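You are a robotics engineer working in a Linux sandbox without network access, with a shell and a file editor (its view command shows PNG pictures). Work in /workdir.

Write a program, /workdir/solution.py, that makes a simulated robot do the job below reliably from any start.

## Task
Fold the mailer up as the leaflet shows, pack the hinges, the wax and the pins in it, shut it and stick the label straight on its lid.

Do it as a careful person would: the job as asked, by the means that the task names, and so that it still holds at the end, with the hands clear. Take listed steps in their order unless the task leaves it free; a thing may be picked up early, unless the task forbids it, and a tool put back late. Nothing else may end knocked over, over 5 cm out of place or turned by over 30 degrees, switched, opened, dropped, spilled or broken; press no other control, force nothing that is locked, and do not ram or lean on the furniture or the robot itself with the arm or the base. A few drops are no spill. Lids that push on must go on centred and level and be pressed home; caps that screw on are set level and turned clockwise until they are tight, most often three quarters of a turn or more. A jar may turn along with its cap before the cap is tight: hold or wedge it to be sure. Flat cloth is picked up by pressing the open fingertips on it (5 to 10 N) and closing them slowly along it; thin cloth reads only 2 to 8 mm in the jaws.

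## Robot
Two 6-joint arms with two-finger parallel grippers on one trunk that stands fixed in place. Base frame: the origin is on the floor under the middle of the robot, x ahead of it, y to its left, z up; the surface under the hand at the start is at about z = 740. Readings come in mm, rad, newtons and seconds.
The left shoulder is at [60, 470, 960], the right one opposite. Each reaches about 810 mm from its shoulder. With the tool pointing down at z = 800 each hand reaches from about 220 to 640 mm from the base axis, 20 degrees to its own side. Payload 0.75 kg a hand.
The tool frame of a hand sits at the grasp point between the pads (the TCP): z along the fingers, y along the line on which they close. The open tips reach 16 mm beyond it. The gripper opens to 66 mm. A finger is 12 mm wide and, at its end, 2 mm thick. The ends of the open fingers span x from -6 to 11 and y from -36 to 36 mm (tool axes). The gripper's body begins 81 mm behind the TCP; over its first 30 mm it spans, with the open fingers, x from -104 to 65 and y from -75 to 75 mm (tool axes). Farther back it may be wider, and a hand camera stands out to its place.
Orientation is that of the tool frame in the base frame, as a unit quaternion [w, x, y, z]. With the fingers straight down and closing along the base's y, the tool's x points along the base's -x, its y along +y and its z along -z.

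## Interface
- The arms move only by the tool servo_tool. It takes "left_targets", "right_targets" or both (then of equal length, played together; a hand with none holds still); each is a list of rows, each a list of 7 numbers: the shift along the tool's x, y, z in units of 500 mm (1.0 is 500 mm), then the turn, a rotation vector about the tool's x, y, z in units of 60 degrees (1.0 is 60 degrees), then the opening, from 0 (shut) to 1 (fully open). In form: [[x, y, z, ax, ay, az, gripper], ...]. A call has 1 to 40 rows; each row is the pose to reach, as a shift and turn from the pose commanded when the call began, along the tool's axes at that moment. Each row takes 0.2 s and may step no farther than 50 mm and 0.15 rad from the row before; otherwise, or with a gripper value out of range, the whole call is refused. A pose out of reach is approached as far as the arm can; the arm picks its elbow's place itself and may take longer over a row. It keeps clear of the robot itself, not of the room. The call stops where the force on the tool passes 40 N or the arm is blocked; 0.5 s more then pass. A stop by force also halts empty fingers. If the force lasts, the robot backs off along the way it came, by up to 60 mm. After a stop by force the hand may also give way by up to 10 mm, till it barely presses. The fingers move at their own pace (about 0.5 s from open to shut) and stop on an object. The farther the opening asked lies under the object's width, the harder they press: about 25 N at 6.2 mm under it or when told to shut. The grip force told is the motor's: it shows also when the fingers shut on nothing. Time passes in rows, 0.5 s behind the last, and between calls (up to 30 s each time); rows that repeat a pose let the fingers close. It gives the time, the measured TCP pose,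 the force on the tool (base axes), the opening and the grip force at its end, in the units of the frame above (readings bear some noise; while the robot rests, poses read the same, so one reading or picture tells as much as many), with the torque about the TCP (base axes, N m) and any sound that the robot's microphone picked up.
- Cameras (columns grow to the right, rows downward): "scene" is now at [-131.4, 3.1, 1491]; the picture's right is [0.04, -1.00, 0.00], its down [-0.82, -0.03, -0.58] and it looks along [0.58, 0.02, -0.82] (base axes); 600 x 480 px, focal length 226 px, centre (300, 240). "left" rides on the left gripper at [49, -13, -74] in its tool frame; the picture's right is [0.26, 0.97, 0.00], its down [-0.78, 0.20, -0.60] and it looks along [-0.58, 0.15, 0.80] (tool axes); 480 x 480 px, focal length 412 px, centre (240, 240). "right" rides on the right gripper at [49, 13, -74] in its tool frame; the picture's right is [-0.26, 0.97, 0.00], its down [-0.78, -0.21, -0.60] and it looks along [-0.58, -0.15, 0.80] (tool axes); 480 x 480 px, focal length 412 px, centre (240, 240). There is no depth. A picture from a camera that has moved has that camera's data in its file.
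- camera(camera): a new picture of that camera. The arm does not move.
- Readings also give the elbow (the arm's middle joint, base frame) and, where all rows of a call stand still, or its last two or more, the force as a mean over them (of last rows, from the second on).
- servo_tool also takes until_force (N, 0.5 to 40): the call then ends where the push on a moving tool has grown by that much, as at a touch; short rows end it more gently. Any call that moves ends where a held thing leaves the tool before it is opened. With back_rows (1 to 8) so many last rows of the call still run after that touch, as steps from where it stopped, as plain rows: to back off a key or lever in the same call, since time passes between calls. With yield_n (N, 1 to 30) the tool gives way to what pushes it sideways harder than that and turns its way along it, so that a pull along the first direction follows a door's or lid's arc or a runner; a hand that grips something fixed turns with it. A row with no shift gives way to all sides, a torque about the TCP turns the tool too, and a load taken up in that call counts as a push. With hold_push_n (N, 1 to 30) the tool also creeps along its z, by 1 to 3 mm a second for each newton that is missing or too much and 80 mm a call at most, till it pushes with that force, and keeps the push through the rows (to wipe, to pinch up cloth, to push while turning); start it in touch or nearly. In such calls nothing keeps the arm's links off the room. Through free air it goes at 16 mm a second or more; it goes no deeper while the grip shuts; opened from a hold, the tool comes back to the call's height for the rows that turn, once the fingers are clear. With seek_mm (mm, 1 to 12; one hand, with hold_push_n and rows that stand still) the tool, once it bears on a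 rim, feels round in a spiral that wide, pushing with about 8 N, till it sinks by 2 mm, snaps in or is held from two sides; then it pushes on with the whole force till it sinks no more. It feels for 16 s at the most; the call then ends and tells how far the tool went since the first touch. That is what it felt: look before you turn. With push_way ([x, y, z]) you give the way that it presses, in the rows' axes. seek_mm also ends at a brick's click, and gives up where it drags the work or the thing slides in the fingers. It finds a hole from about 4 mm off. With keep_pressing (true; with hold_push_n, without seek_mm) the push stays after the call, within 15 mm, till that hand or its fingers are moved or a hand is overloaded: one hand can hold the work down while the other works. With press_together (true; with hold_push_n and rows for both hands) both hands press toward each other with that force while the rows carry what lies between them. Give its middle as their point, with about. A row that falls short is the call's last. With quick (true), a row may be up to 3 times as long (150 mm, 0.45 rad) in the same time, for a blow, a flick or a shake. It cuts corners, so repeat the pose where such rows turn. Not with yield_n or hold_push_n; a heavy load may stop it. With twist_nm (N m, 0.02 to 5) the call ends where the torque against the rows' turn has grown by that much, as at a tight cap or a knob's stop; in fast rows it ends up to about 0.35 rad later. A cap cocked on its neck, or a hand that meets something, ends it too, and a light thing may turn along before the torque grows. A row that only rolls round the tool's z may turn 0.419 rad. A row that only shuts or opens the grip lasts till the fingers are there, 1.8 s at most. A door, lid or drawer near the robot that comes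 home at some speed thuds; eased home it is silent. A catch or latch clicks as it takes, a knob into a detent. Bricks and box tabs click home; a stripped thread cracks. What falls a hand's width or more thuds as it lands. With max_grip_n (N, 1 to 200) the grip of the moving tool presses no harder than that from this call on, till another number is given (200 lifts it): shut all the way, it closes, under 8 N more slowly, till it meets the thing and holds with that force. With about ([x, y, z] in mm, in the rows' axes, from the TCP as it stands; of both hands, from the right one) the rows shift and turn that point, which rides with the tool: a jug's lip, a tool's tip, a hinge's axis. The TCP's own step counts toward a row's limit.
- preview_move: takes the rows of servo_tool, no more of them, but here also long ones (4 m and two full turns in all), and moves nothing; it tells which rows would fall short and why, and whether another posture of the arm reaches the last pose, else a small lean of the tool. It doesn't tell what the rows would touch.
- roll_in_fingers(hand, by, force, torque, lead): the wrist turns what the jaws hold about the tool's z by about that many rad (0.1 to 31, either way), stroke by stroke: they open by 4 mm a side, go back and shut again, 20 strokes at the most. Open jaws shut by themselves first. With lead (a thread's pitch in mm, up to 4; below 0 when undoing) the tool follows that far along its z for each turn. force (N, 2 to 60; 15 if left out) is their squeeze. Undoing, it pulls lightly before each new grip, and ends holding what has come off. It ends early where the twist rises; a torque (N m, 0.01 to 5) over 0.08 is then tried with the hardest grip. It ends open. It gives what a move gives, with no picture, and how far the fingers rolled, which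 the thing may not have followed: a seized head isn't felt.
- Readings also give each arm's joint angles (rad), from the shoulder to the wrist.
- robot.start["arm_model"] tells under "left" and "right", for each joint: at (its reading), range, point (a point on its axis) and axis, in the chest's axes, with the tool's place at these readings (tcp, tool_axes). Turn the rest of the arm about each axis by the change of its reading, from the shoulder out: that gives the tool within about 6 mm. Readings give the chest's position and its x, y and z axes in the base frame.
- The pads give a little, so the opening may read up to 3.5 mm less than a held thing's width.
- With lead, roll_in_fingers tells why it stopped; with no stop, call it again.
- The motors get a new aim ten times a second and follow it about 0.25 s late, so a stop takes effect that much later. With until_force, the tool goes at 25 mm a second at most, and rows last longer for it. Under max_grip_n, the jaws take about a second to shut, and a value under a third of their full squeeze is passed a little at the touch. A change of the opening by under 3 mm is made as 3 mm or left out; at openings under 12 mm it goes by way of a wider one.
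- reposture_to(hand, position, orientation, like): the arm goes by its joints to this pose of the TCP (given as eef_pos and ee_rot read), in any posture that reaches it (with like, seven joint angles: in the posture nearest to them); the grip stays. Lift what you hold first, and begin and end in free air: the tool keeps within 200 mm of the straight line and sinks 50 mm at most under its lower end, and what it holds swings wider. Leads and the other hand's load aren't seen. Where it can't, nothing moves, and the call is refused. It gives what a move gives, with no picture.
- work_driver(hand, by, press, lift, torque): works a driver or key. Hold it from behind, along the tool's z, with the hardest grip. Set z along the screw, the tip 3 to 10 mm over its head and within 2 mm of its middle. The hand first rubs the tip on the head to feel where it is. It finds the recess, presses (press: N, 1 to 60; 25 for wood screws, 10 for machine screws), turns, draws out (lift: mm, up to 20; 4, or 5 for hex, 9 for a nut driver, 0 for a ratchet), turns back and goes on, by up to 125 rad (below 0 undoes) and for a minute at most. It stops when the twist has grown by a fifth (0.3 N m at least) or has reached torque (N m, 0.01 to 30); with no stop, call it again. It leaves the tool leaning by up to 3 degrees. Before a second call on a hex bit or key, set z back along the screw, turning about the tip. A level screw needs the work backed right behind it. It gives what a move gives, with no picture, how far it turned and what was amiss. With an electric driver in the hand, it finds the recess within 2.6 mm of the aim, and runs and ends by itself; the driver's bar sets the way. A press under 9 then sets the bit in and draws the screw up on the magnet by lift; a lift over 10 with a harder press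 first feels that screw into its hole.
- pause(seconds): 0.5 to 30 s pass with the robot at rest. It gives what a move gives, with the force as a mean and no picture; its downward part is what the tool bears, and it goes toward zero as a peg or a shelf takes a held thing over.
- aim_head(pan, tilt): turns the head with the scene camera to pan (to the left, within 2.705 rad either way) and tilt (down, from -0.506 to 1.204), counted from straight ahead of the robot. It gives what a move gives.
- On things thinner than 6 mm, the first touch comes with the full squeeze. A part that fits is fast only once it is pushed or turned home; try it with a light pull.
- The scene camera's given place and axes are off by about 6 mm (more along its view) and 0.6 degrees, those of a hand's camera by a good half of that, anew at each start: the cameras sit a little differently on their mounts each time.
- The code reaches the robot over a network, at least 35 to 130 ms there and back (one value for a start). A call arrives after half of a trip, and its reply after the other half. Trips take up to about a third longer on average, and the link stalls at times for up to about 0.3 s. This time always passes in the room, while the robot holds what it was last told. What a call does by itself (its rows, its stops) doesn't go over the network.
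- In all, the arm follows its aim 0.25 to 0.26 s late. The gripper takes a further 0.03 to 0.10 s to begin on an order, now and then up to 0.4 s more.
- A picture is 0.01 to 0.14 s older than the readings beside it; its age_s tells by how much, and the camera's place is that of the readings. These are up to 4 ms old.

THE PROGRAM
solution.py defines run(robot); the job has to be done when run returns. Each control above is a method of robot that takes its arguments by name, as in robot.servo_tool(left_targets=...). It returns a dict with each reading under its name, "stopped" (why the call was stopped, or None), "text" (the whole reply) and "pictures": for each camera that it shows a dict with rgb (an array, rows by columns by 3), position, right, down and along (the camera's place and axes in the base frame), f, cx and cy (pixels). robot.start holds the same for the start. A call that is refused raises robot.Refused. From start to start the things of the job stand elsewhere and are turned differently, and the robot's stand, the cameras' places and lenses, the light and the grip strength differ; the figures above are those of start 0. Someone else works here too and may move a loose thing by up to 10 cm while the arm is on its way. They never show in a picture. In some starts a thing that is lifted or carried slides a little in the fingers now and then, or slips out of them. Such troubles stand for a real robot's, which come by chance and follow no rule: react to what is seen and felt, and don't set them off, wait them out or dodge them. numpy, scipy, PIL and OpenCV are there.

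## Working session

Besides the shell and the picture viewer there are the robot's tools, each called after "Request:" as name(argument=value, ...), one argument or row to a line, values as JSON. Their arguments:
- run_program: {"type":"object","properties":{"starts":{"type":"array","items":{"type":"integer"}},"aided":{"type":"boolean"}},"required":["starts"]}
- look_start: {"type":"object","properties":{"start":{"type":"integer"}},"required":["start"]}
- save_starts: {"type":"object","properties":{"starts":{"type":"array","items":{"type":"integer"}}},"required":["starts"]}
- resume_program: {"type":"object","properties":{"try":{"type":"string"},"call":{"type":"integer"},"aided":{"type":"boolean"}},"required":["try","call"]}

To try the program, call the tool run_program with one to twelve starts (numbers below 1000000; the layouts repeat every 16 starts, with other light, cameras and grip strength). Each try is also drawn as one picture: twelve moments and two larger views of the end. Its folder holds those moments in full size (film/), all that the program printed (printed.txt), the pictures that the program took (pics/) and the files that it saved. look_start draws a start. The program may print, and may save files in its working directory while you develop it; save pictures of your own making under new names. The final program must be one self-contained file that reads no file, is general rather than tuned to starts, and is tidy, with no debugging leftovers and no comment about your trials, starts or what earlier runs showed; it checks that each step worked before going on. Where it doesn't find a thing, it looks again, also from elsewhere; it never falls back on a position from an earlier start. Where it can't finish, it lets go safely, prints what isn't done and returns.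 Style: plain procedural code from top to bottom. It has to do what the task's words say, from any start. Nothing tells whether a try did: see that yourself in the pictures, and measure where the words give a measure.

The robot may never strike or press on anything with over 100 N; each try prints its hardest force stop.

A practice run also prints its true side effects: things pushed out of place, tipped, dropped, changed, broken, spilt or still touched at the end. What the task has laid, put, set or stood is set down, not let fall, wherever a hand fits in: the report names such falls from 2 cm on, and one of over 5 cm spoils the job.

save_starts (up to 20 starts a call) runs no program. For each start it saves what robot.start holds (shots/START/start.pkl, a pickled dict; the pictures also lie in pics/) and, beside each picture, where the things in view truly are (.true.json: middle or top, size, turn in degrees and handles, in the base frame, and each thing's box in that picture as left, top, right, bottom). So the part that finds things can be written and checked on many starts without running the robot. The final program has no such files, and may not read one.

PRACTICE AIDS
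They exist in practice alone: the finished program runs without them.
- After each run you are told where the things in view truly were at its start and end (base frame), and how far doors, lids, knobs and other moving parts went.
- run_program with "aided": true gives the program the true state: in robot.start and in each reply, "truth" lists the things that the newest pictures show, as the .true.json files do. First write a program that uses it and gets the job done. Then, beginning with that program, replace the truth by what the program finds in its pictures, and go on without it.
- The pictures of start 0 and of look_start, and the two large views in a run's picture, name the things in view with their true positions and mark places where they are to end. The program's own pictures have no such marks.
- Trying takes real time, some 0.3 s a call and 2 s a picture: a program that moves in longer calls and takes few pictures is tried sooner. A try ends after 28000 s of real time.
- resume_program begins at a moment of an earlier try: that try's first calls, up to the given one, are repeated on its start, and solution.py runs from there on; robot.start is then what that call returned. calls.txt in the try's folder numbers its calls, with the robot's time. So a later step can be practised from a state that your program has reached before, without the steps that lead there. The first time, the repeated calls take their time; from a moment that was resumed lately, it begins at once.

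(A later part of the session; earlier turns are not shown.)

Request:
run_program(
  starts=[130,131,132,133,134,135,136,137,138,139,140,143],
)

```text
start 130: the program ran to its end; ended at 3674 s after 1373 calls; force stops 2, the hardest at 43 N; side effects: none; picture: runs/127_start130/film.png
truly, at the start (base frame, mm): mailer middle [393.0, 126.0, 741.0], turned -75.0 degrees; hinges middle [579.0, 581.0, 753.0], turned -132.0 degrees; mailer inside top [397.0, 127.0, 743.0], turned -75.0 degrees; wax middle [558.0, 397.0, 750.0], turned 50.0 degrees; pins middle [452.0, 448.0, 752.0], turned 141.0 degrees; label middle [493.0, -284.0, 815.0], turned -55.0 degrees; mailer right front ear middle [347.0, -9.0, 741.0], turned to -0.0 degrees (shut 90.0, open 0.0); mailer front wall middle [315.0, 105.0, 741.0], turned to 0.0 degrees (shut 90.0, open 0.0); mailer left inner wall middle [344.0, 307.0, 741.0], turned to 0.0 degrees (shut 90.0, open 0.0); mailer right outer wall middle [426.0, 4.0, 741.0], turned to -0.0 degrees (shut 90.0, open 0.0); mailer right wall top middle [434.0, -25.0, 741.0], turned to 0.0 degrees (shut 90.0, open 0.0); mailer left wall top middle [352.0, 278.0, 741.0], turned to 0.0 degrees (shut 90.0, open 0.0); mailer right inner wall middle [442.0, -55.0, 741.0], turned to 0.0 degrees (shut 90.0, open 0.0); mailer left outer wall middle [360.0, 248.0, 741.0], turned to -0.0 degrees (shut 90.0, open 0.0); mailer left back ear middle [440.0, 261.0, 741.0], turned to 0.0 degrees (shut 90.0, open 0.0); mailer left front ear middle [285.0, 220.0, 741.0], turned to -0.0 degrees (shut 90.0, open 0.0)
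truly, at the end (base frame, mm): label middle [400.0, 28.0, 796.0], turned 66.0 degrees
truly, parts that move: mailer right front ear turns from 90 (shut) to 0 (open) degrees: -0 at the start, -26.1 to 146.8 on the way, 89.5 at the end; mailer front wall turns from 90 (shut) to 0 (open) degrees: 0 at the start, 0 to 145.7 on the way, 89.3 at the end; mailer left inner wall turns from 90 (shut) to 0 (open) degrees: 0 at the start, -0.2 to 118.7 on the way, 87.7 at the end; mailer right outer wall turns from 90 (shut) to 0 (open) degrees: -0 at the start, -0.1 to 90.8 on the way, 89.5 at the end; mailer right wall top turns from 90 (shut) to 0 (open) degrees: 0 at the start, -3.4 to 98.3 on the way, 88 at the end; mailer left wall top turns from 90 (shut) to 0 (open) degrees: 0 at the start, -0.8 to 92.1 on the way, 91.6 at the end; mailer right inner wall turns from 90 (shut) to 0 (open) degrees: 0 at the start, -0.1 to 106.2 on the way, 91.2 at the end; mailer left outer wall turns from 90 (shut) to 0 (open) degrees: -0 at the start, -0.1 to 93.1 on the way, 89.5 at the end
Next step: fold back (back)
Next step: pinch up (tuck)
Next step: fold front (front)
Next step: pinch up (front)
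Next step: pinch up (inner-, inner+)
Next step: pinch up (inner-)
Next step: fold ear (back ear-, front ear-, back ear+, front ear+)
Next step: fold ear (front ear-, back ear+, front ear+)
Next step: fold ear (front ear-, front ear+)
Next step: fold ear (front ear-)
Next step: roll side (-, +)
Next step: square up (back)
Next step: roll side (+)
Next step: fold wing (wing-, wing+)
Next step: fold wing (wing-)
Next step: fold tuck (tuck)
Next step: tuck in (lid)
Done: the mailer is folded, packed, shut and labelled.

start 131: the program ran to its end; ended at 3897 s after 1407 calls; force stops 0; side effects: none; picture: runs/127_start131/film.png
truly, at the start (base frame, mm): mailer middle [448.0, 137.0, 741.0], turned 110.0 degrees; hinges middle [301.0, 553.0, 753.0], turned 128.0 degrees; mailer inside top [444.0, 136.0, 743.0], turned 110.0 degrees; wax middle [636.0, 245.0, 750.0], turned -154.0 degrees; pins middle [385.0, 406.0, 752.0], turned -34.0 degrees; label middle [379.0, -279.0, 815.0], turned -61.0 degrees; mailer right inner wall middle [385.0, 313.0, 741.0], turned to 0.0 degrees (shut 90.0, open 0.0); mailer right wall top middle [395.0, 285.0, 741.0], turned to 0.0 degrees (shut 90.0, open 0.0); mailer right front ear middle [483.0, 276.0, 741.0], turned to -0.0 degrees (shut 90.0, open 0.0); mailer right outer wall middle [405.0, 256.0, 741.0], turned to -0.0 degrees (shut 90.0, open 0.0); mailer right back ear middle [333.0, 222.0, 741.0], turned to 0.0 degrees (shut 90.0, open 0.0); mailer left lid wing middle [332.0, -18.0, 741.0], turned to 0.0 degrees (shut 90.0, open 0.0); mailer lid middle [296.0, 83.0, 741.0], turned to -0.0 degrees (shut 90.0, open 0.0); mailer tuck flap middle [224.0, 57.0, 741.0], turned to -0.0 degrees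 (shut 90.0, open 0.0); mailer left back ear middle [413.0, -1.0, 741.0], turned to 0.0 degrees (shut 90.0, open 0.0); mailer back wall middle [371.0, 110.0, 741.0], turned to -0.0 degrees (shut 90.0, open 0.0)
truly, at the end (base frame, mm): label middle [374.0, 27.0, 796.0], turned 45.0 degrees; label feeder middle [421.0, -255.0, 777.0], turned -61.0 degrees
truly, parts that move: mailer right inner wall turns from 90 (shut) to 0 (open) degrees: 0 at the start, -0.1 to 106.7 on the way, 89.9 at the end; mailer right wall top turns from 90 (shut) to 0 (open) degrees: 0 at the start, -0.2 to 98.1 on the way, 89.3 at the end; mailer right front ear turns from 90 (shut) to 0 (open) degrees: -0 at the start, -23.4 to 146 on the way, 89.5 at the end; mailer right outer wall turns from 90 (shut) to 0 (open) degrees: -0 at the start, -0.1 to 90.5 on the way, 89.5 at the end; mailer right back ear turns from 90 (shut) to 0 (open) degrees: 0 at the start, -43.6 to 90.8 on the way, 89.5 at the end; mailer left lid wing turns from 90 (shut) to 0 (open) degrees: 0 at the start, 0 to 158.1 on the way, 92 at the end; mailer lid turns from 90 (shut) to 0 (open) degrees: -0 at the start, -62.3 to 91.5 on the way, 91.2 at the end; mailer tuck flap turns from 90 (shut) to 0 (open) degrees: -0 at the start, -0 to 131.4 on the way, 88.3 at the end
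Next step: fold back (back)
Next step: pinch up (tuck)
Next step: fold front (front)
Next step: pinch up (front)
Next step: pinch up (front)
Next step: pinch up (front)
Next step: fold front (front)
Next step: pinch up (inner-, inner+)
Next step: pinch up (inner-)
Next step: fold ear (back ear-, front ear-, back ear+, front ear+)
Next step: fold ear (front ear-, back ear+, front ear+)
Next step: fold ear (back ear+, front ear+)
Next step: fold ear (front ear+)
Next step: roll side (-, +)
Next step: square up (front, back)
Next step: roll side (+)
Next step: fold wing (wing-, wing+)
Next step: fold wing (wing-)
Next step: fold tuck (tuck)
Next step: tuck in (lid)
Done: the mailer is folded, packed, shut and labelled.

start 132: the program ran to its end; ended at 3798 s after 1400 calls; force stops 0; side effects: none; picture: runs/127_start132/film.png
truly, at the start (base frame, mm): mailer middle [399.0, -9.0, 741.0], turned -4.0 degrees; hinges middle [354.0, 420.0, 753.0], turned -125.0 degrees; mailer inside top [400.0, -5.0, 743.0], turned -4.0 degrees; wax middle [537.0, 420.0, 750.0], turned 21.0 degrees; pins middle [606.0, 245.0, 752.0], turned -73.0 degrees; label middle [392.0, -232.0, 815.0], turned -113.0 degrees; mailer tuck flap middle [416.0, 228.0, 741.0], turned to -0.0 degrees (shut 90.0, open 0.0); mailer left front ear middle [276.0, -81.0, 741.0], turned to -0.0 degrees (shut 90.0, open 0.0); mailer left outer wall middle [274.0, 0.0, 741.0], turned to -0.0 degrees (shut 90.0, open 0.0); mailer left lid wing middle [304.0, 161.0, 741.0], turned to 0.0 degrees (shut 90.0, open 0.0); mailer left wall top middle [243.0, 2.0, 741.0], turned to 0.0 degrees (shut 90.0, open 0.0); mailer lid middle [411.0, 152.0, 741.0], turned to -0.0 degrees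 (shut 90.0, open 0.0); mailer left inner wall middle [213.0, 4.0, 741.0], turned to 0.0 degrees (shut 90.0, open 0.0); mailer front wall middle [394.0, -90.0, 741.0], turned to 0.0 degrees (shut 90.0, open 0.0); mailer left back ear middle [287.0, 79.0, 741.0], turned to 0.0 degrees (shut 90.0, open 0.0); mailer right lid wing middle [518.0, 146.0, 741.0], turned to 0.0 degrees (shut 90.0, open 0.0)
truly, at the end (base frame, mm): label middle [383.0, 121.0, 796.0], turned 46.0 degrees; label feeder middle [436.0, -251.0, 777.0], turned -113.0 degrees
truly, parts that move: mailer tuck flap turns from 90 (shut) to 0 (open) degrees: -0 at the start, -0 to 128.7 on the way, 88.2 at the end; mailer left front ear turns from 90 (shut) to 0 (open) degrees: -0 at the start, -13.7 to 149 on the way, 89.5 at the end; mailer left outer wall turns from 90 (shut) to 0 (open) degrees: -0 at the start, -0.1 to 90.8 on the way, 89.5 at the end; mailer left lid wing turns from 90 (shut) to 0 (open) degrees: 0 at the start, 0 to 160 on the way, 93.5 at the end; mailer left wall top turns from 90 (shut) to 0 (open) degrees: 0 at the start, -1.1 to 92.6 on the way, 92.4 at the end; mailer lid turns from 90 (shut) to 0 (open) degrees: -0 at the start, -55.9 to 91.5 on the way, 91.3 at the end; mailer left inner wall turns from 90 (shut) to 0 (open) degrees: 0 at the start, 0 to 109.6 on the way, 86.9 at the end; mailer front wall turns from 90 (shut) to 0 (open) degrees: 0 at the start, 0 to 141.3 on the way, 89.2 at the end
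Next step: fold back (back)
Next step: pinch up (tuck)
Next step: fold front (front)
Next step: pinch up (front)
Next step: pinch up (inner-, inner+)
Next step: pinch up (inner-)
Next step: fold ear (back ear-, front ear-, back ear+, front ear+)
Next step: fold ear (front ear-, back ear+, front ear+)
Next step: fold ear (back ear+, front ear+)
Next step: fold ear (front ear+)
Next step: roll side (-, +)
Next step: square up (front, back)
Next step: roll side (+)
Next step: fold wing (wing-, wing+)
Next step: fold wing (wing-)
Next step: fold tuck (tuck)
Next step: tuck in (lid)
Done: the mailer is folded, packed, shut and labelled.

start 133: the program ran to its end; ended at 4194 s after 1559 calls; force stops 1, the hardest at 40 N; side effects: none; picture: runs/127_start133/film.png
truly, at the start (base frame, mm): mailer middle [440.0, 143.0, 741.0], turned -162.0 degrees; hinges middle [358.0, 380.0, 753.0], turned 4.0 degrees; mailer inside top [441.0, 139.0, 743.0], turned -162.0 degrees; wax middle [607.0, 484.0, 750.0], turned -135.0 degrees; pins middle [469.0, 517.0, 752.0], turned -40.0 degrees; label middle [424.0, -258.0, 815.0], turned -106.0 degrees; mailer right back ear middle [352.0, 30.0, 741.0], turned to 0.0 degrees (shut 90.0, open 0.0); mailer right inner wall middle [262.0, 84.0, 741.0], turned to -0.0 degrees (shut 90.0, open 0.0); mailer right wall top middle [291.0, 94.0, 741.0], turned to -0.0 degrees (shut 90.0, open 0.0); mailer right outer wall middle [320.0, 104.0, 741.0], turned to -0.0 degrees (shut 90.0, open 0.0); mailer right lid wing middle [389.0, -45.0, 741.0], turned to 0.0 degrees (shut 90.0, open 0.0); mailer right front ear middle [302.0, 182.0, 741.0], turned to -0.0 degrees (shut 90.0, open 0.0); mailer back wall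 middle [465.0, 65.0, 741.0], turned to -0.0 degrees (shut 90.0, open 0.0); mailer lid middle [490.0, -10.0, 741.0], turned to -0.0 degrees (shut 90.0, open 0.0); mailer tuck flap middle [514.0, -83.0, 741.0], turned to -0.0 degrees (shut 90.0, open 0.0); mailer front wall middle [414.0, 220.0, 741.0], turned to 0.0 degrees (shut 90.0, open 0.0)
truly, at the end (base frame, mm): label middle [439.0, 81.0, 812.0], turned 51.0 degrees; label feeder middle [470.0, -271.0, 777.0], turned -106.0 degrees
truly, parts that move: mailer right back ear turns from 90 (shut) to 0 (open) degrees: 0 at the start, -27.9 to 152.4 on the way, 89.5 at the end; mailer right inner wall turns from 90 (shut) to 0 (open) degrees: -0 at the start, -0.1 to 105.1 on the way, 91.6 at the end; mailer right wall top turns from 90 (shut) to 0 (open) degrees: -0 at the start, -0.1 to 98.5 on the way, 87.7 at the end; mailer right outer wall turns from 90 (shut) to 0 (open) degrees: -0 at the start, -0.1 to 90.5 on the way, 89.5 at the end; mailer right lid wing turns from 90 (shut) to 0 (open) degrees: 0 at the start, -0.7 to 157.9 on the way, 92.2 at the end; mailer right front ear turns from 90 (shut) to 0 (open) degrees: -0 at the start, -21.2 to 145.6 on the way, 89.5 at the end; mailer back wall turns from 90 (shut) to 0 (open) degrees: -0 at the start, -0 to 146.5 on the way, 91.3 at the end; mailer lid turns from 90 (shut) to 0 (open) degrees: -0 at the start, -57.8 to 91.5 on the way, 72 at the end
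Next step: fold back (back)
Next step: pinch up (tuck)
Next step: fold front (front)
Next step: pinch up (front)
Next step: pinch up (front)
Next step: fold front (front)
Next step: pinch up (inner-, inner+)
Next step: pinch up (inner-)
Next step: fold ear (back ear-, front ear-, back ear+, front ear+)
Next step: fold ear (front ear-, back ear+, front ear+)
Next step: fold ear (back ear+, front ear+)
Next step: fold ear (front ear+)
Next step: roll side (-, +)
Next step: square up (front, back)
Next step: roll side (+)
Next step: fold wing (wing-, wing+)
Next step: fold wing (wing-)
Next step: fold tuck (tuck)
Next step: tuck in (lid)
Next step: tuck in (lid)
Backing out: stopped in row 2 (left hand): the force on the tool passed its limit at 40 N (the readings are from after the stop); the commanded pose is now the measured one
Next step: tuck in (lid)
Not done, from this step on: the label does not lie straight on the lid

start 134: the program ran to its end; ended at 3952 s after 1449 calls; force stops 0; side effects: none; picture: runs/127_start134/film.png
truly, at the start (base frame, mm): mailer middle [355.0, 154.0, 741.0], turned -102.0 degrees; hinges middle [371.0, 436.0, 753.0], turned -55.0 degrees; mailer inside top [359.0, 153.0, 743.0], turned -102.0 degrees; wax middle [602.0, 279.0, 750.0], turned -65.0 degrees; pins middle [589.0, 410.0, 752.0], turned -58.0 degrees; label middle [395.0, -213.0, 815.0], turned -122.0 degrees; mailer left inner wall middle [394.0, 337.0, 741.0], turned to 0.0 degrees (shut 90.0, open 0.0); mailer left wall top middle [388.0, 308.0, 741.0], turned to 0.0 degrees (shut 90.0, open 0.0); mailer left outer wall middle [382.0, 278.0, 741.0], turned to -0.0 degrees (shut 90.0, open 0.0); mailer left front ear middle [302.0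, 287.0, 741.0], turned to -0.0 degrees (shut 90.0, open 0.0); mailer right inner wall middle [317.0, -29.0, 741.0], turned to 0.0 degrees (shut 90.0, open 0.0); mailer right wall top middle [323.0, 1.0, 741.0], turned to 0.0 degrees (shut 90.0, open 0.0); mailer left back ear middle [458.0, 254.0, 741.0], turned to 0.0 degrees (shut 90.0, open 0.0); mailer right outer wall middle [329.0, 31.0, 741.0], turned to -0.0 degrees (shut 90.0, open 0.0); mailer right front ear middle [252.0, 55.0, 741.0], turned to -0.0 degrees (shut 90.0, open 0.0); mailer right back ear middle [409.0, 22.0, 741.0], turned to 0.0 degrees (shut 90.0, open 0.0)
truly, at the end (base frame, mm): label middle [423.0, 59.0, 796.0], turned -66.0 degrees; label feeder middle [435.0, -239.0, 777.0], turned -122.0 degrees; mailer left wall top middle [378.0, 165.0, 797.0], turned to 83.0 degrees (shut 90.0, open 0.0)
truly, parts that move: mailer left inner wall turns from 90 (shut) to 0 (open) degrees: 0 at the start, -0.1 to 107 on the way, 96.2 at the end; mailer left wall top turns from 90 (shut) to 0 (open) degrees: 0 at the start, -0.8 to 88.7 on the way, 83 at the end; mailer left outer wall turns from 90 (shut) to 0 (open) degrees: -0 at the start, -0.1 to 92.5 on the way, 89.5 at the end; mailer left front ear turns from 90 (shut) to 0 (open) degrees: -0 at the start, -13.1 to 149.9 on the way, 89.5 at the end; mailer right inner wall turns from 90 (shut) to 0 (open) degrees: 0 at the start, 0 to 100.5 on the way, 93 at the end; mailer right wall top turns from 90 (shut) to 0 (open) degrees: 0 at the start, -0.4 to 98.1 on the way, 86.2 at the end; mailer left back ear turns from 90 (shut) to 0 (open) degrees: 0 at the start, -44.2 to 147.5 on the way, 89.5 at the end; mailer right outer wall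 turns from 90 (shut) to 0 (open) degrees: -0 at the start, -0.1 to 90.5 on the way, 89.5 at the end
Next step: fold back (back)
Next step: pinch up (tuck)
Next step: fold front (front)
Next step: pinch up (front)
Next step: pinch up (inner-, inner+)
Next step: pinch up (inner-)
Next step: fold ear (back ear-, front ear-, back ear+, front ear+)
Next step: fold ear (front ear-, back ear+, front ear+)
Next step: fold ear (back ear+, front ear+)
Next step: fold ear (front ear+)
Next step: roll side (-, +)
Next step: square up (back)
Next step: roll side (+)
Next step: fold wing (wing-, wing+)
Next step: fold wing (wing-)
Next step: fold tuck (tuck)
Next step: tuck in (lid)
Done: the mailer is folded, packed, shut and labelled.

start 135: the program ran to its end; ended at 3731 s after 1358 calls; force stops 1, the hardest at 40 N; side effects: none; picture: runs/127_start135/film.png
truly, at the start (base frame, mm): mailer middle [365.0, 29.0, 741.0], turned -107.0 degrees; hinges middle [320.0, 397.0, 753.0], turned -41.0 degrees; mailer inside top [369.0, 28.0, 743.0], turned -107.0 degrees; wax middle [482.0, 465.0, 750.0], turned -83.0 degrees; pins middle [619.0, 186.0, 752.0], turned 80.0 degrees; label middle [417.0, -301.0, 815.0], turned -75.0 degrees; mailer right front ear middle [253.0, -61.0, 741.0], turned to -0.0 degrees (shut 90.0, open 0.0); mailer front wall middle [287.0, 53.0, 741.0], turned to 0.0 degrees (shut 90.0, open 0.0); mailer right outer wall middle [327.0, -91.0, 741.0], turned to -0.0 degrees (shut 90.0, open 0.0); mailer right wall top middle [318.0, -121.0, 741.0], turned to 0.0 degrees (shut 90.0, open 0.0); mailer right inner wall middle [309.0, -150.0, 741.0], turned to 0.0 degrees (shut 90.0, open 0.0); mailer right back ear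 middle [406.0, -108.0, 741.0], turned to 0.0 degrees (shut 90.0, open 0.0); mailer back wall middle [443.0, 5.0, 741.0], turned to -0.0 degrees (shut 90.0, open 0.0); mailer left front ear middle [323.0, 166.0, 741.0], turned to -0.0 degrees (shut 90.0, open 0.0); mailer left outer wall middle [402.0, 149.0, 741.0], turned to -0.0 degrees (shut 90.0, open 0.0); mailer left inner wall middle [420.0, 208.0, 741.0], turned to 0.0 degrees (shut 90.0, open 0.0)
truly, at the end (base frame, mm): label middle [400.0, 38.0, 796.0], turned 52.0 degrees; label feeder middle [464.0, -288.0, 777.0], turned -75.0 degrees
truly, parts that move: mailer right front ear turns from 90 (shut) to 0 (open) degrees: -0 at the start, -18.1 to 147.6 on the way, 89.5 at the end; mailer front wall turns from 90 (shut) to 0 (open) degrees: 0 at the start, 0 to 142.7 on the way, 89.1 at the end; mailer right outer wall turns from 90 (shut) to 0 (open) degrees: -0 at the start, -0.1 to 90.5 on the way, 89.5 at the end; mailer right wall top turns from 90 (shut) to 0 (open) degrees: 0 at the start, -0.2 to 98.4 on the way, 87.8 at the end; mailer right inner wall turns from 90 (shut) to 0 (open) degrees: 0 at the start, 0 to 106.4 on the way, 91.5 at the end; mailer right back ear turns from 90 (shut) to 0 (open) degrees: 0 at the start, -31.5 to 150.2 on the way, 89.5 at the end; mailer back wall turns from 90 (shut) to 0 (open) degrees: -0 at the start, -0 to 147.7 on the way, 91.4 at the end; mailer left front ear turns from 90 (shut) to 0 (open) degrees: -0 at the start, -18.1 to 147.9 on the way, 89.5 at the end
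Next step: fold back (back)
Next step: pinch up (tuck)
Next step: fold front (front)
Next step: pinch up (front)
Next step: pinch up (inner-, inner+)
Next step: pinch up (inner-)
Next step: fold ear (back ear-, front ear-, back ear+, front ear+)
Next step: fold ear (front ear-, back ear+, front ear+)
Next step: fold ear (back ear+, front ear+)
Next step: fold ear (front ear+)
Next step: roll side (-, +)
Next step: square up (front, back)
Next step: roll side (+)
Next step: fold wing (wing-, wing+)
Next step: fold wing (wing-)
Next step: fold tuck (tuck)
Next step: tuck in (lid)
Done: the mailer is folded, packed, shut and labelled.

start 136: the program ran to its end; ended at 1485 s after 527 calls; force stops 0; side effects: none; picture: runs/127_start136/film.png
truly, at the start (base frame, mm): mailer middle [457.0, 205.0, 741.0], turned -54.0 degrees; hinges middle [466.0, 449.0, 753.0], turned -93.0 degrees; mailer inside top [460.0, 207.0, 743.0], turned -54.0 degrees; wax middle [438.0, 547.0, 750.0], turned -149.0 degrees; pins middle [391.0, 452.0, 752.0], turned 157.0 degrees; label middle [513.0, -208.0, 815.0], turned -53.0 degrees; mailer front wall middle [391.0, 157.0, 741.0], turned to 0.0 degrees (shut 90.0, open 0.0); mailer right front ear middle [461.0, 62.0, 741.0], turned to -0.0 degrees (shut 90.0, open 0.0); mailer left front ear middle [323.0, 254.0, 741.0], turned to -0.0 degrees (shut 90.0, open 0.0); mailer left inner wall middle [348.0, 357.0, 741.0], turned to 0.0 degrees (shut 90.0, open 0.0); mailer right outer wall middle [530.0, 102.0, 741.0], turned to -0.0 degrees (shut 90.0, open 0.0); mailer left wall top middle [366.0, 332.0, 741.0], turned to 0.0 degrees (shut 90.0, open 0.0); mailer right wall top middle [548.0, 77.0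, 741.0], turned to 0.0 degrees (shut 90.0, open 0.0); mailer left back ear middle [453.0, 348.0, 741.0], turned to 0.0 degrees (shut 90.0, open 0.0); mailer left outer wall middle [384.0, 307.0, 741.0], turned to -0.0 degrees (shut 90.0, open 0.0); mailer right inner wall middle [566.0, 52.0, 741.0], turned to 0.0 degrees (shut 90.0, open 0.0)
truly, at the end (base frame, mm): mailer middle [476.0, 111.0, 742.0], turned -7.0 degrees; hinges middle [392.0, 645.0, 753.0], turned -179.0 degrees; mailer inside top [476.0, 115.0, 743.0], turned -7.0 degrees; wax middle [438.0, 547.0, 750.0], turned -149.0 degrees; pins middle [387.0, 483.0, 752.0], turned 155.0 degrees; label middle [513.0, -208.0, 815.0], turned -53.0 degrees; mailer left lid wing middle [381.0, 215.0, 815.0], turned to -19.8 degrees (shut 90.0, open 0.0); mailer tuck flap middle [484.0, 186.0, 883.0], turned to -39.7 degrees (shut 90.0, open 0.0)
truly, parts that move: mailer front wall turns from 90 (shut) to 0 (open) degrees: 0 at the start, -1.6 to 0.3 on the way, 0.3 at the end; mailer right front ear turns from 90 (shut) to 0 (open) degrees: -0 at the start, -0 to 0.2 on the way, 0.2 at the end; mailer left front ear turns from 90 (shut) to 0 (open) degrees: -0 at the start, -8.3 to -0 on the way, -0.6 at the end; mailer left inner wall turns from 90 (shut) to 0 (open) degrees: 0 at the start, 0 to 0 on the way, -0 at the end; mailer right outer wall turns from 90 (shut) to 0 (open) degrees: -0 at the start, -0 to 0.2 on the way, 0.1 at the end; mailer left wall top turns from 90 (shut) to 0 (open) degrees: 0 at the start, 0 to 0.2 on the way, 0.1 at the end; mailer right wall top turns from 90 (shut) to 0 (open) degrees: 0 at the start, 0 to 0 on the way, 0 at the end; mailer left back ear turns from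 90 (shut) to 0 (open) degrees: 0 at the start, 0 to 0.4 on the way, 0.3 at the end
Next step: fold back (back)
Next step: fold back (back)
Next step: fold back (back)
Not done, from this step on: the mailer cannot be brought to a place for the next step

start 137: the program ran to its end; ended at 3789 s after 1454 calls; force stops 0; side effects: none; picture: runs/127_start137/film.png
truly, at the start (base frame, mm): mailer middle [417.0, 105.0, 741.0], turned 42.0 degrees; hinges middle [267.0, 508.0, 753.0], turned 62.0 degrees; mailer inside top [415.0, 108.0, 743.0], turned 42.0 degrees; wax middle [584.0, 463.0, 750.0], turned -83.0 degrees; pins middle [488.0, 398.0, 752.0], turned 18.0 degrees; label middle [400.0, -210.0, 815.0], turned -74.0 degrees; mailer left wall top middle [302.0, -1.0, 741.0], turned to 0.0 degrees (shut 90.0, open 0.0); mailer left inner wall middle [279.0, -21.0, 741.0], turned to 0.0 degrees (shut 90.0, open 0.0); mailer left outer wall middle [324.0, 20.0, 741.0], turned to -0.0 degrees (shut 90.0, open 0.0); mailer left back ear middle [276.0, 84.0, 741.0], turned to 0.0 degrees (shut 90.0, open 0.0); mailer left front ear middle [384.0, -34.0, 741.0], turned to -0.0 degrees (shut 90.0, open 0.0); mailer right lid wing middle [387.0, 297.0, 741.0], turned to 0.0 degrees (shut 90.0, open 0.0); mailer tuck flap middle [257.0, 281.0, 741.0], turned to -0.0 degrees (shut 90.0, open 0.0); mailer left lid wing middle [229.0, 153.0, 741.0], turned to 0.0 degrees (shut 90.0, open 0.0); mailer back wall middle [362.0, 165.0, 741.0], turned to -0.0 degrees (shut 90.0, open 0.0); mailer front wall middle [472.0, 45.0, 741.0], turned to 0.0 degrees (shut 90.0, open 0.0)
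truly, at the end (base frame, mm): label middle [364.0, 126.0, 796.0], turned 51.0 degrees; cubby divider middle [380.0, -709.0, 778.0], turned 0.0 degrees; cubby divider middle [380.0, -751.0, 778.0], turned 0.0 degrees; divider block middle [380.0, -730.0, 751.0], turned -90.0 degrees; mailer right wall top middle [411.0, 185.0, 797.0], turned to 86.8 degrees (shut 90.0, open 0.0)
truly, parts that move: mailer left wall top turns from 90 (shut) to 0 (open) degrees: 0 at the start, -0.5 to 85.6 on the way, 84.4 at the end; mailer left inner wall turns from 90 (shut) to 0 (open) degrees: 0 at the start, -0.2 to 100.8 on the way, 94.9 at the end; mailer left outer wall turns from 90 (shut) to 0 (open) degrees: -0 at the start, -0.1 to 93.2 on the way, 89.5 at the end; mailer left back ear turns from 90 (shut) to 0 (open) degrees: 0 at the start, -27.9 to 144.8 on the way, 89.5 at the end; mailer left front ear turns from 90 (shut) to 0 (open) degrees: -0 at the start, -14.5 to 148.1 on the way, 89.5 at the end; mailer right lid wing turns from 90 (shut) to 0 (open) degrees: 0 at the start, 0 to 160.4 on the way, 94 at the end; mailer tuck flap turns from 90 (shut) to 0 (open) degrees: -0 at the start, -0 to 137.4 on the way, 88.3 at the end; mailer left lid wing turns from 90 (shut) to 0 (open) degrees: 0 at the start, -0.3 to 162.3 on the way, 94.1 at the end
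Next step: fold back (back)
Next step: pinch up (tuck)
Next step: fold front (front)
Next step: pinch up (front)
Next step: pinch up (front)
Next step: pinch up (inner-, inner+)
Next step: pinch up (inner-)
Next step: fold ear (back ear-, front ear-, back ear+, front ear+)
Next step: fold ear (front ear-, back ear+, front ear+)
Next step: fold ear (back ear+, front ear+)
Next step: fold ear (front ear+)
Next step: roll side (-, +)
Next step: square up (back)
Next step: roll side (+)
Next step: fold wing (wing-, wing+)
Next step: fold wing (wing-)
Next step: fold tuck (tuck)
Next step: tuck in (lid)
Done: the mailer is folded, packed, shut and labelled.

start 138: the program ran to its end; ended at 3675 s after 1366 calls; force stops 0; side effects: none; picture: runs/127_start138/film.png
truly, at the start (base frame, mm): mailer middle [470.0, 170.0, 741.0], turned 58.0 degrees; hinges middle [634.0, 501.0, 753.0], turned -91.0 degrees; mailer inside top [466.0, 172.0, 743.0], turned 58.0 degrees; wax middle [370.0, 532.0, 750.0], turned 25.0 degrees; pins middle [450.0, 402.0, 752.0], turned 86.0 degrees; label middle [419.0, -238.0, 815.0], turned -55.0 degrees; mailer left inner wall middle [371.0, 11.0, 741.0], turned to 0.0 degrees (shut 90.0, open 0.0); mailer left wall top middle [387.0, 36.0, 741.0], turned to 0.0 degrees (shut 90.0, open 0.0); mailer left back ear middle [339.0, 111.0, 741.0], turned to 0.0 degrees (shut 90.0, open 0.0); mailer left outer wall middle [403.0, 63.0, 741.0], turned to -0.0 degrees (shut 90.0, open 0.0); mailer left lid wing middle [275.0, 164.0, 741.0], turned to 0.0 degrees (shut 90.0, open 0.0); mailer right lid wing middle [388.0, 346.0, 741.0], turned to 0.0 degrees (shut 90.0, open 0.0); mailer right back ear middle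 [464.0, 313.0, 741.0], turned to 0.0 degrees (shut 90.0, open 0.0); mailer left front ear middle [476.0, 27.0, 741.0], turned to -0.0 degrees (shut 90.0, open 0.0); mailer lid middle [332.0, 255.0, 741.0], turned to -0.0 degrees (shut 90.0, open 0.0); mailer tuck flap middle [268.0, 295.0, 741.0], turned to -0.0 degrees (shut 90.0, open 0.0)
truly, at the end (base frame, mm): label middle [419.0, 110.0, 796.0], turned 66.0 degrees
truly, parts that move: mailer left inner wall turns from 90 (shut) to 0 (open) degrees: 0 at the start, -0.1 to 110.9 on the way, 94.6 at the end; mailer left wall top turns from 90 (shut) to 0 (open) degrees: 0 at the start, -7.1 to 91.7 on the way, 84.6 at the end; mailer left back ear turns from 90 (shut) to 0 (open) degrees: 0 at the start, -37 to 146.8 on the way, 89.5 at the end; mailer left outer wall turns from 90 (shut) to 0 (open) degrees: -0 at the start, -0.1 to 90.7 on the way, 89.5 at the end; mailer left lid wing turns from 90 (shut) to 0 (open) degrees: 0 at the start, -0.5 to 158.3 on the way, 92.6 at the end; mailer right lid wing turns from 90 (shut) to 0 (open) degrees: 0 at the start, -2.8 to 158.4 on the way, 92.7 at the end; mailer right back ear turns from 90 (shut) to 0 (open) degrees: 0 at the start, -37 to 144.6 on the way, 89.5 at the end; mailer left front ear turns from 90 (shut) to 0 (open) degrees: -0 at the start, -22.8 to 149.1 on the way, 89.5 at the end
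Next step: fold back (back)
Next step: pinch up (tuck)
Next step: fold front (front)
Next step: pinch up (front)
Next step: fold front (front)
Next step: pinch up (inner-, inner+)
Next step: pinch up (inner-)
Next step: fold ear (back ear-, front ear-, back ear+, front ear+)
Next step: fold ear (front ear-, back ear+, front ear+)
Next step: fold ear (back ear+, front ear+)
Next step: fold ear (front ear+)
Next step: roll side (-, +)
Next step: square up (front, back)
Next step: roll side (+)
Next step: fold wing (wing-, wing+)
Next step: fold wing (wing-)
Next step: fold tuck (tuck)
Next step: tuck in (lid)
Done: the mailer is folded, packed, shut and labelled.

start 139: the program ran to its end; ended at 4260 s after 1607 calls; force stops 0; side effects: none; picture: runs/127_start139/film.png
truly, at the start (base frame, mm): mailer middle [383.0, 215.0, 741.0], turned -45.0 degrees; hinges middle [301.0, 428.0, 753.0], turned 180.0 degrees; mailer inside top [386.0, 218.0, 743.0], turned -45.0 degrees; wax middle [381.0, 538.0, 750.0], turned -65.0 degrees; pins middle [626.0, 502.0, 752.0], turned -120.0 degrees; label middle [287.0, -235.0, 815.0], turned -72.0 degrees; mailer right front ear middle [410.0, 75.0, 741.0], turned to -0.0 degrees (shut 90.0, open 0.0); mailer front wall middle [325.0, 158.0, 741.0], turned to 0.0 degrees (shut 90.0, open 0.0); mailer right outer wall middle [472.0, 126.0, 741.0], turned to -0.0 degrees (shut 90.0, open 0.0); mailer left front ear middle [242.0, 242.0, 741.0], turned to -0.0 degrees (shut 90.0, open 0.0); mailer right wall top middle [493.0, 104.0, 741.0], turned to 0.0 degrees (shut 90.0, open 0.0); label feeder middle [332.0, -220.0, 777.0], turned -72.0 degrees; mailer right inner wall middle [515.0, 83.0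, 741.0], turned to 0.0 degrees (shut 90.0, open 0.0); mailer left lid wing middle [422.0, 405.0, 741.0], turned to 0.0 degrees (shut 90.0, open 0.0); mailer left back ear middle [356.0, 356.0, 741.0], turned to 0.0 degrees (shut 90.0, open 0.0); mailer left outer wall middle [294.0, 304.0, 741.0], turned to -0.0 degrees (shut 90.0, open 0.0)
truly, at the end (base frame, mm): label middle [324.0, 71.0, 796.0], turned -39.0 degrees; cubby divider middle [380.0, -709.0, 778.0], turned 0.0 degrees; label feeder middle [336.0, -221.0, 777.0], turned -69.0 degrees; cubby divider middle [380.0, -751.0, 778.0], turned 0.0 degrees; divider block middle [380.0, -730.0, 751.0], turned -90.0 degrees; mailer left wall top middle [232.0, 142.0, 796.0], turned to 93.3 degrees (shut 90.0, open 0.0)
truly, parts that move: mailer right front ear turns from 90 (shut) to 0 (open) degrees: -0 at the start, -23.6 to 151.3 on the way, 89.5 at the end; mailer front wall turns from 90 (shut) to 0 (open) degrees: 0 at the start, 0 to 144.8 on the way, 89.4 at the end; mailer right outer wall turns from 90 (shut) to 0 (open) degrees: -0 at the start, -0.1 to 90.5 on the way, 89.5 at the end; mailer left front ear turns from 90 (shut) to 0 (open) degrees: -0 at the start, -23.6 to 148.5 on the way, 89.5 at the end; mailer right wall top turns from 90 (shut) to 0 (open) degrees: 0 at the start, -0.3 to 98.2 on the way, 88.6 at the end; mailer right inner wall turns from 90 (shut) to 0 (open) degrees: 0 at the start, 0 to 110 on the way, 90.6 at the end; mailer left lid wing turns from 90 (shut) to 0 (open) degrees: 0 at the start, 0 to 159 on the way, 93 at the end; mailer left back ear turns from 90 (shut) to 0 (open) degrees: 0 at the start, -31.8 to 147.4 on the way, 89.5 at the end
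Next step: fold back (back)
Next step: pinch up (tuck)
Next step: fold front (front)
Next step: pinch up (front)
Next step: pinch up (front)
Next step: fold front (front)
Next step: pinch up (inner-, inner+)
Next step: pinch up (inner-)
Next step: fold ear (back ear-, front ear-, back ear+, front ear+)
Next step: fold ear (front ear-, back ear+, front ear+)
Next step: fold ear (back ear+, front ear+)
Next step: fold ear (front ear+)
Next step: roll side (-, +)
Next step: square up (back)
Backing out: the ridge is not under the finger
Next step: roll side (-, +)
Next step: roll side (+)
Next step: fold wing (wing-, wing+)
Next step: fold wing (wing-)
Next step: fold tuck (tuck)
Next step: tuck in (lid)
Next step: tuck in (lid)
Done: the mailer is folded, packed, shut and labelled.

start 140: the program ran to its end; ended at 3489 s after 1340 calls; force stops 1, the hardest at 40 N; side effects: none; picture: runs/127_start140/film.png
truly, at the start (base frame, mm): mailer middle [303.0, 180.0, 741.0], turned -70.0 degrees; hinges middle [406.0, 556.0, 753.0], turned -86.0 degrees; mailer inside top [307.0, 181.0, 743.0], turned -70.0 degrees; wax middle [459.0, 424.0, 750.0], turned -47.0 degrees; pins middle [563.0, 310.0, 752.0], turned -68.0 degrees; label middle [464.0, -219.0, 815.0], turned -118.0 degrees; mailer right inner wall middle [366.0, 4.0, 741.0], turned to 0.0 degrees (shut 90.0, open 0.0); mailer right wall top middle [356.0, 32.0, 741.0], turned to 0.0 degrees (shut 90.0, open 0.0); mailer right outer wall middle [346.0, 61.0, 741.0], turned to -0.0 degrees (shut 90.0, open 0.0); mailer right front ear middle [268.0, 41.0, 741.0], turned to -0.0 degrees (shut 90.0, open 0.0); mailer right back ear middle [418.0, 95.0, 741.0], turned to 0.0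 degrees (shut 90.0, open 0.0); mailer left lid wing middle [419.0, 335.0, 741.0], turned to 0.0 degrees (shut 90.0, open 0.0); mailer left back ear middle [338.0, 318.0, 741.0], turned to 0.0 degrees (shut 90.0, open 0.0); mailer left inner wall middle [240.0, 356.0, 741.0], turned to 0.0 degrees (shut 90.0, open 0.0); mailer left wall top middle [250.0, 327.0, 741.0], turned to 0.0 degrees (shut 90.0, open 0.0); mailer left outer wall middle [260.0, 298.0, 741.0], turned to -0.0 degrees (shut 90.0, open 0.0)
truly, at the end (base frame, mm): mailer middle [365.0, 219.0, 741.0], turned -94.0 degrees; hinges middle [406.0, 556.0, 753.0], turned -86.0 degrees; mailer inside top [369.0, 219.0, 743.0], turned -94.0 degrees; wax middle [361.0, 671.0, 750.0], turned -180.0 degrees; pins middle [481.0, 664.0, 752.0], turned -180.0 degrees; label middle [464.0, -219.0, 815.0], turned -118.0 degrees; mailer left wall top middle [372.0, 314.0, 796.0], turned to 93.0 degrees (shut 90.0, open 0.0); mailer left lid wing middle [459.0, 319.0, 838.0], turned to 0.0 degrees (shut 90.0, open 0.0); mailer left outer wall middle [373.0, 317.0, 769.0], turned to 89.5 degrees (shut 90.0, open 0.0); mailer left inner wall middle [372.0, 310.0, 769.0], turned to 86.2 degrees (shut 90.0, open 0.0); mailer front wall middle [312.0, 223.0, 769.0], turned to 91.4 degrees (shut 90.0, open 0.0); mailer tuck flap middle [489.0, 210.0, 902.0], turned to 22.5 degrees (shut 90.0, open 0.0); mailer lid middle [450.0, 213.0, 838.0], turned to -39.7 degrees (shut 90.0, open 0.0); cubby divider middle [380.0, -759.0, 778.0], turned 0.0 degrees; mailer back wall middle [418.0, 215.0, 769.0], turned to 91.3 degrees (shut 90.0, open 0.0)
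truly, parts that move: mailer right inner wall turns from 90 (shut) to 0 (open) degrees: 0 at the start, -0.1 to 132.6 on the way, 75.8 at the end; mailer right wall top turns from 90 (shut) to 0 (open) degrees: 0 at the start, -1.6 to 14.4 on the way, 1 at the end; mailer right outer wall turns from 90 (shut) to 0 (open) degrees: -0 at the start, -0.1 to 18 on the way, 4.1 at the end; mailer right front ear turns from 90 (shut) to 0 (open) degrees: -0 at the start, -12.9 to 145.7 on the way, 75.6 at the end; mailer right back ear turns from 90 (shut) to 0 (open) degrees: 0 at the start, -68.7 to 155.1 on the way, 75 at the end; mailer left lid wing turns from 90 (shut) to 0 (open) degrees: 0 at the start, -0.1 to 0 on the way, 0 at the end; mailer left back ear turns from 90 (shut) to 0 (open) degrees: 0 at the start, -68.7 to 154.3 on the way, 89.5 at the end; mailer left inner wall turns from 90 (shut) to 0 (open) degrees: 0 at the start, -0.1 to 137.5 on the way, 86.2 at the end
Next step: fold back (back)
Next step: pinch up (tuck)
Next step: fold front (front)
Next step: pinch up (front)
Backing out: stopped in row 2 (left hand): the force on the tool passed its limit at 40 N (the readings are from after the stop); the commanded pose is now the measured one
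Next step: fold front (front)
Next step: pinch up (inner-, inner+)
Next step: pinch up (inner+)
Next step: fold ear (back ear-, front ear-, back ear+, front ear+)
Next step: fold ear (front ear-, back ear+, front ear+)
Next step: fold ear (back ear+, front ear+)
Next step: fold ear (front ear+)
Next step: roll side (-, +)
Next step: square up (front, back)
Next step: roll side (+)
Backing out: the finger is not on the ridge
Next step: roll side (+)
Next step: roll side (+)
Backing out: the finger is not on the ridge
Next step: roll side (+)
Backing out: the finger is not on the ridge
Next step: roll side (+)
Backing out: the finger is not on the ridge
Next step: roll side (+)
Not done, from this step on: a side wall does not lock

start 143: the program ran to its end; ended at 3761 s after 1392 calls; force stops 0; side effects: none; picture: runs/127_start143/film.png
truly, at the start (base frame, mm): mailer middle [346.0, 159.0, 741.0], turned -76.0 degrees; hinges middle [369.0, 561.0, 753.0], turned 147.0 degrees; mailer inside top [350.0, 160.0, 743.0], turned -76.0 degrees; wax middle [315.0, 451.0, 750.0], turned 42.0 degrees; pins middle [492.0, 412.0, 752.0], turned -170.0 degrees; label middle [362.0, -245.0, 815.0], turned -95.0 degrees; mailer right front ear middle [297.0, 24.0, 741.0], turned to -0.0 degrees (shut 90.0, open 0.0); mailer right outer wall middle [376.0, 36.0, 741.0], turned to -0.0 degrees (shut 90.0, open 0.0); mailer right wall top middle [384.0, 6.0, 741.0], turned to 0.0 degrees (shut 90.0, open 0.0); mailer right inner wall middle [391.0, -23.0, 741.0], turned to 0.0 degrees (shut 90.0, open 0.0); mailer front wall middle [267.0, 139.0, 741.0], turned to 0.0 degrees (shut 90.0, open 0.0); mailer right back ear middle [452.0, 63.0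, 741.0], turned to 0.0 degrees (shut 90.0, open 0.0); mailer back wall middle [426.0, 178.0, 741.0], turned to -0.0 degrees (shut 90.0, open 0.0); mailer left inner wall middle [302.0, 340.0, 741.0], turned to 0.0 degrees (shut 90.0, open 0.0); mailer left wall top middle [309.0, 311.0, 741.0], turned to 0.0 degrees (shut 90.0, open 0.0); mailer left outer wall middle [316.0, 281.0, 741.0], turned to -0.0 degrees (shut 90.0, open 0.0)
truly, at the end (base frame, mm): label middle [464.0, 89.0, 796.0], turned 48.0 degrees; label feeder middle [410.0, -250.0, 777.0], turned -95.0 degrees
truly, parts that move: mailer right front ear turns from 90 (shut) to 0 (open) degrees: -0 at the start, -17.6 to 144.4 on the way, 89.5 at the end; mailer right outer wall turns from 90 (shut) to 0 (open) degrees: -0 at the start, -0.1 to 90.5 on the way, 89.5 at the end; mailer right wall top turns from 90 (shut) to 0 (open) degrees: 0 at the start, -0.1 to 98.5 on the way, 88.7 at the end; mailer right inner wall turns from 90 (shut) to 0 (open) degrees: 0 at the start, 0 to 109.6 on the way, 90.6 at the end; mailer front wall turns from 90 (shut) to 0 (open) degrees: 0 at the start, 0 to 142.7 on the way, 89.2 at the end; mailer right back ear turns from 90 (shut) to 0 (open) degrees: 0 at the start, -53.6 to 153.1 on the way, 89.5 at the end; mailer back wall turns from 90 (shut) to 0 (open) degrees: -0 at the start, -0 to 153.5 on the way, 91.2 at the end; mailer left inner wall turns from 90 (shut) to 0 (open) degrees: 0 at the start, -0.1 to 105 on the way, 92.3 at the end
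Next step: fold back (back)
Next step: pinch up (tuck)
Next step: fold front (front)
Next step: pinch up (front)
Next step: pinch up (front)
Next step: pinch up (inner-, inner+)
Next step: pinch up (inner+)
Next step: fold ear (back ear-, front ear-, back ear+, front ear+)
Next step: fold ear (front ear-, back ear+, front ear+)
Next step: fold ear (back ear+, front ear+)
Next step: fold ear (front ear+)
Next step: roll side (-, +)
Next step: square up (front, back)
Next step: roll side (+)
Next step: fold wing (wing-, wing+)
Next step: fold wing (wing-)
Next step: fold tuck (tuck)
Next step: tuck in (lid)
Done: the mailer is folded, packed, shut and labelled.
```

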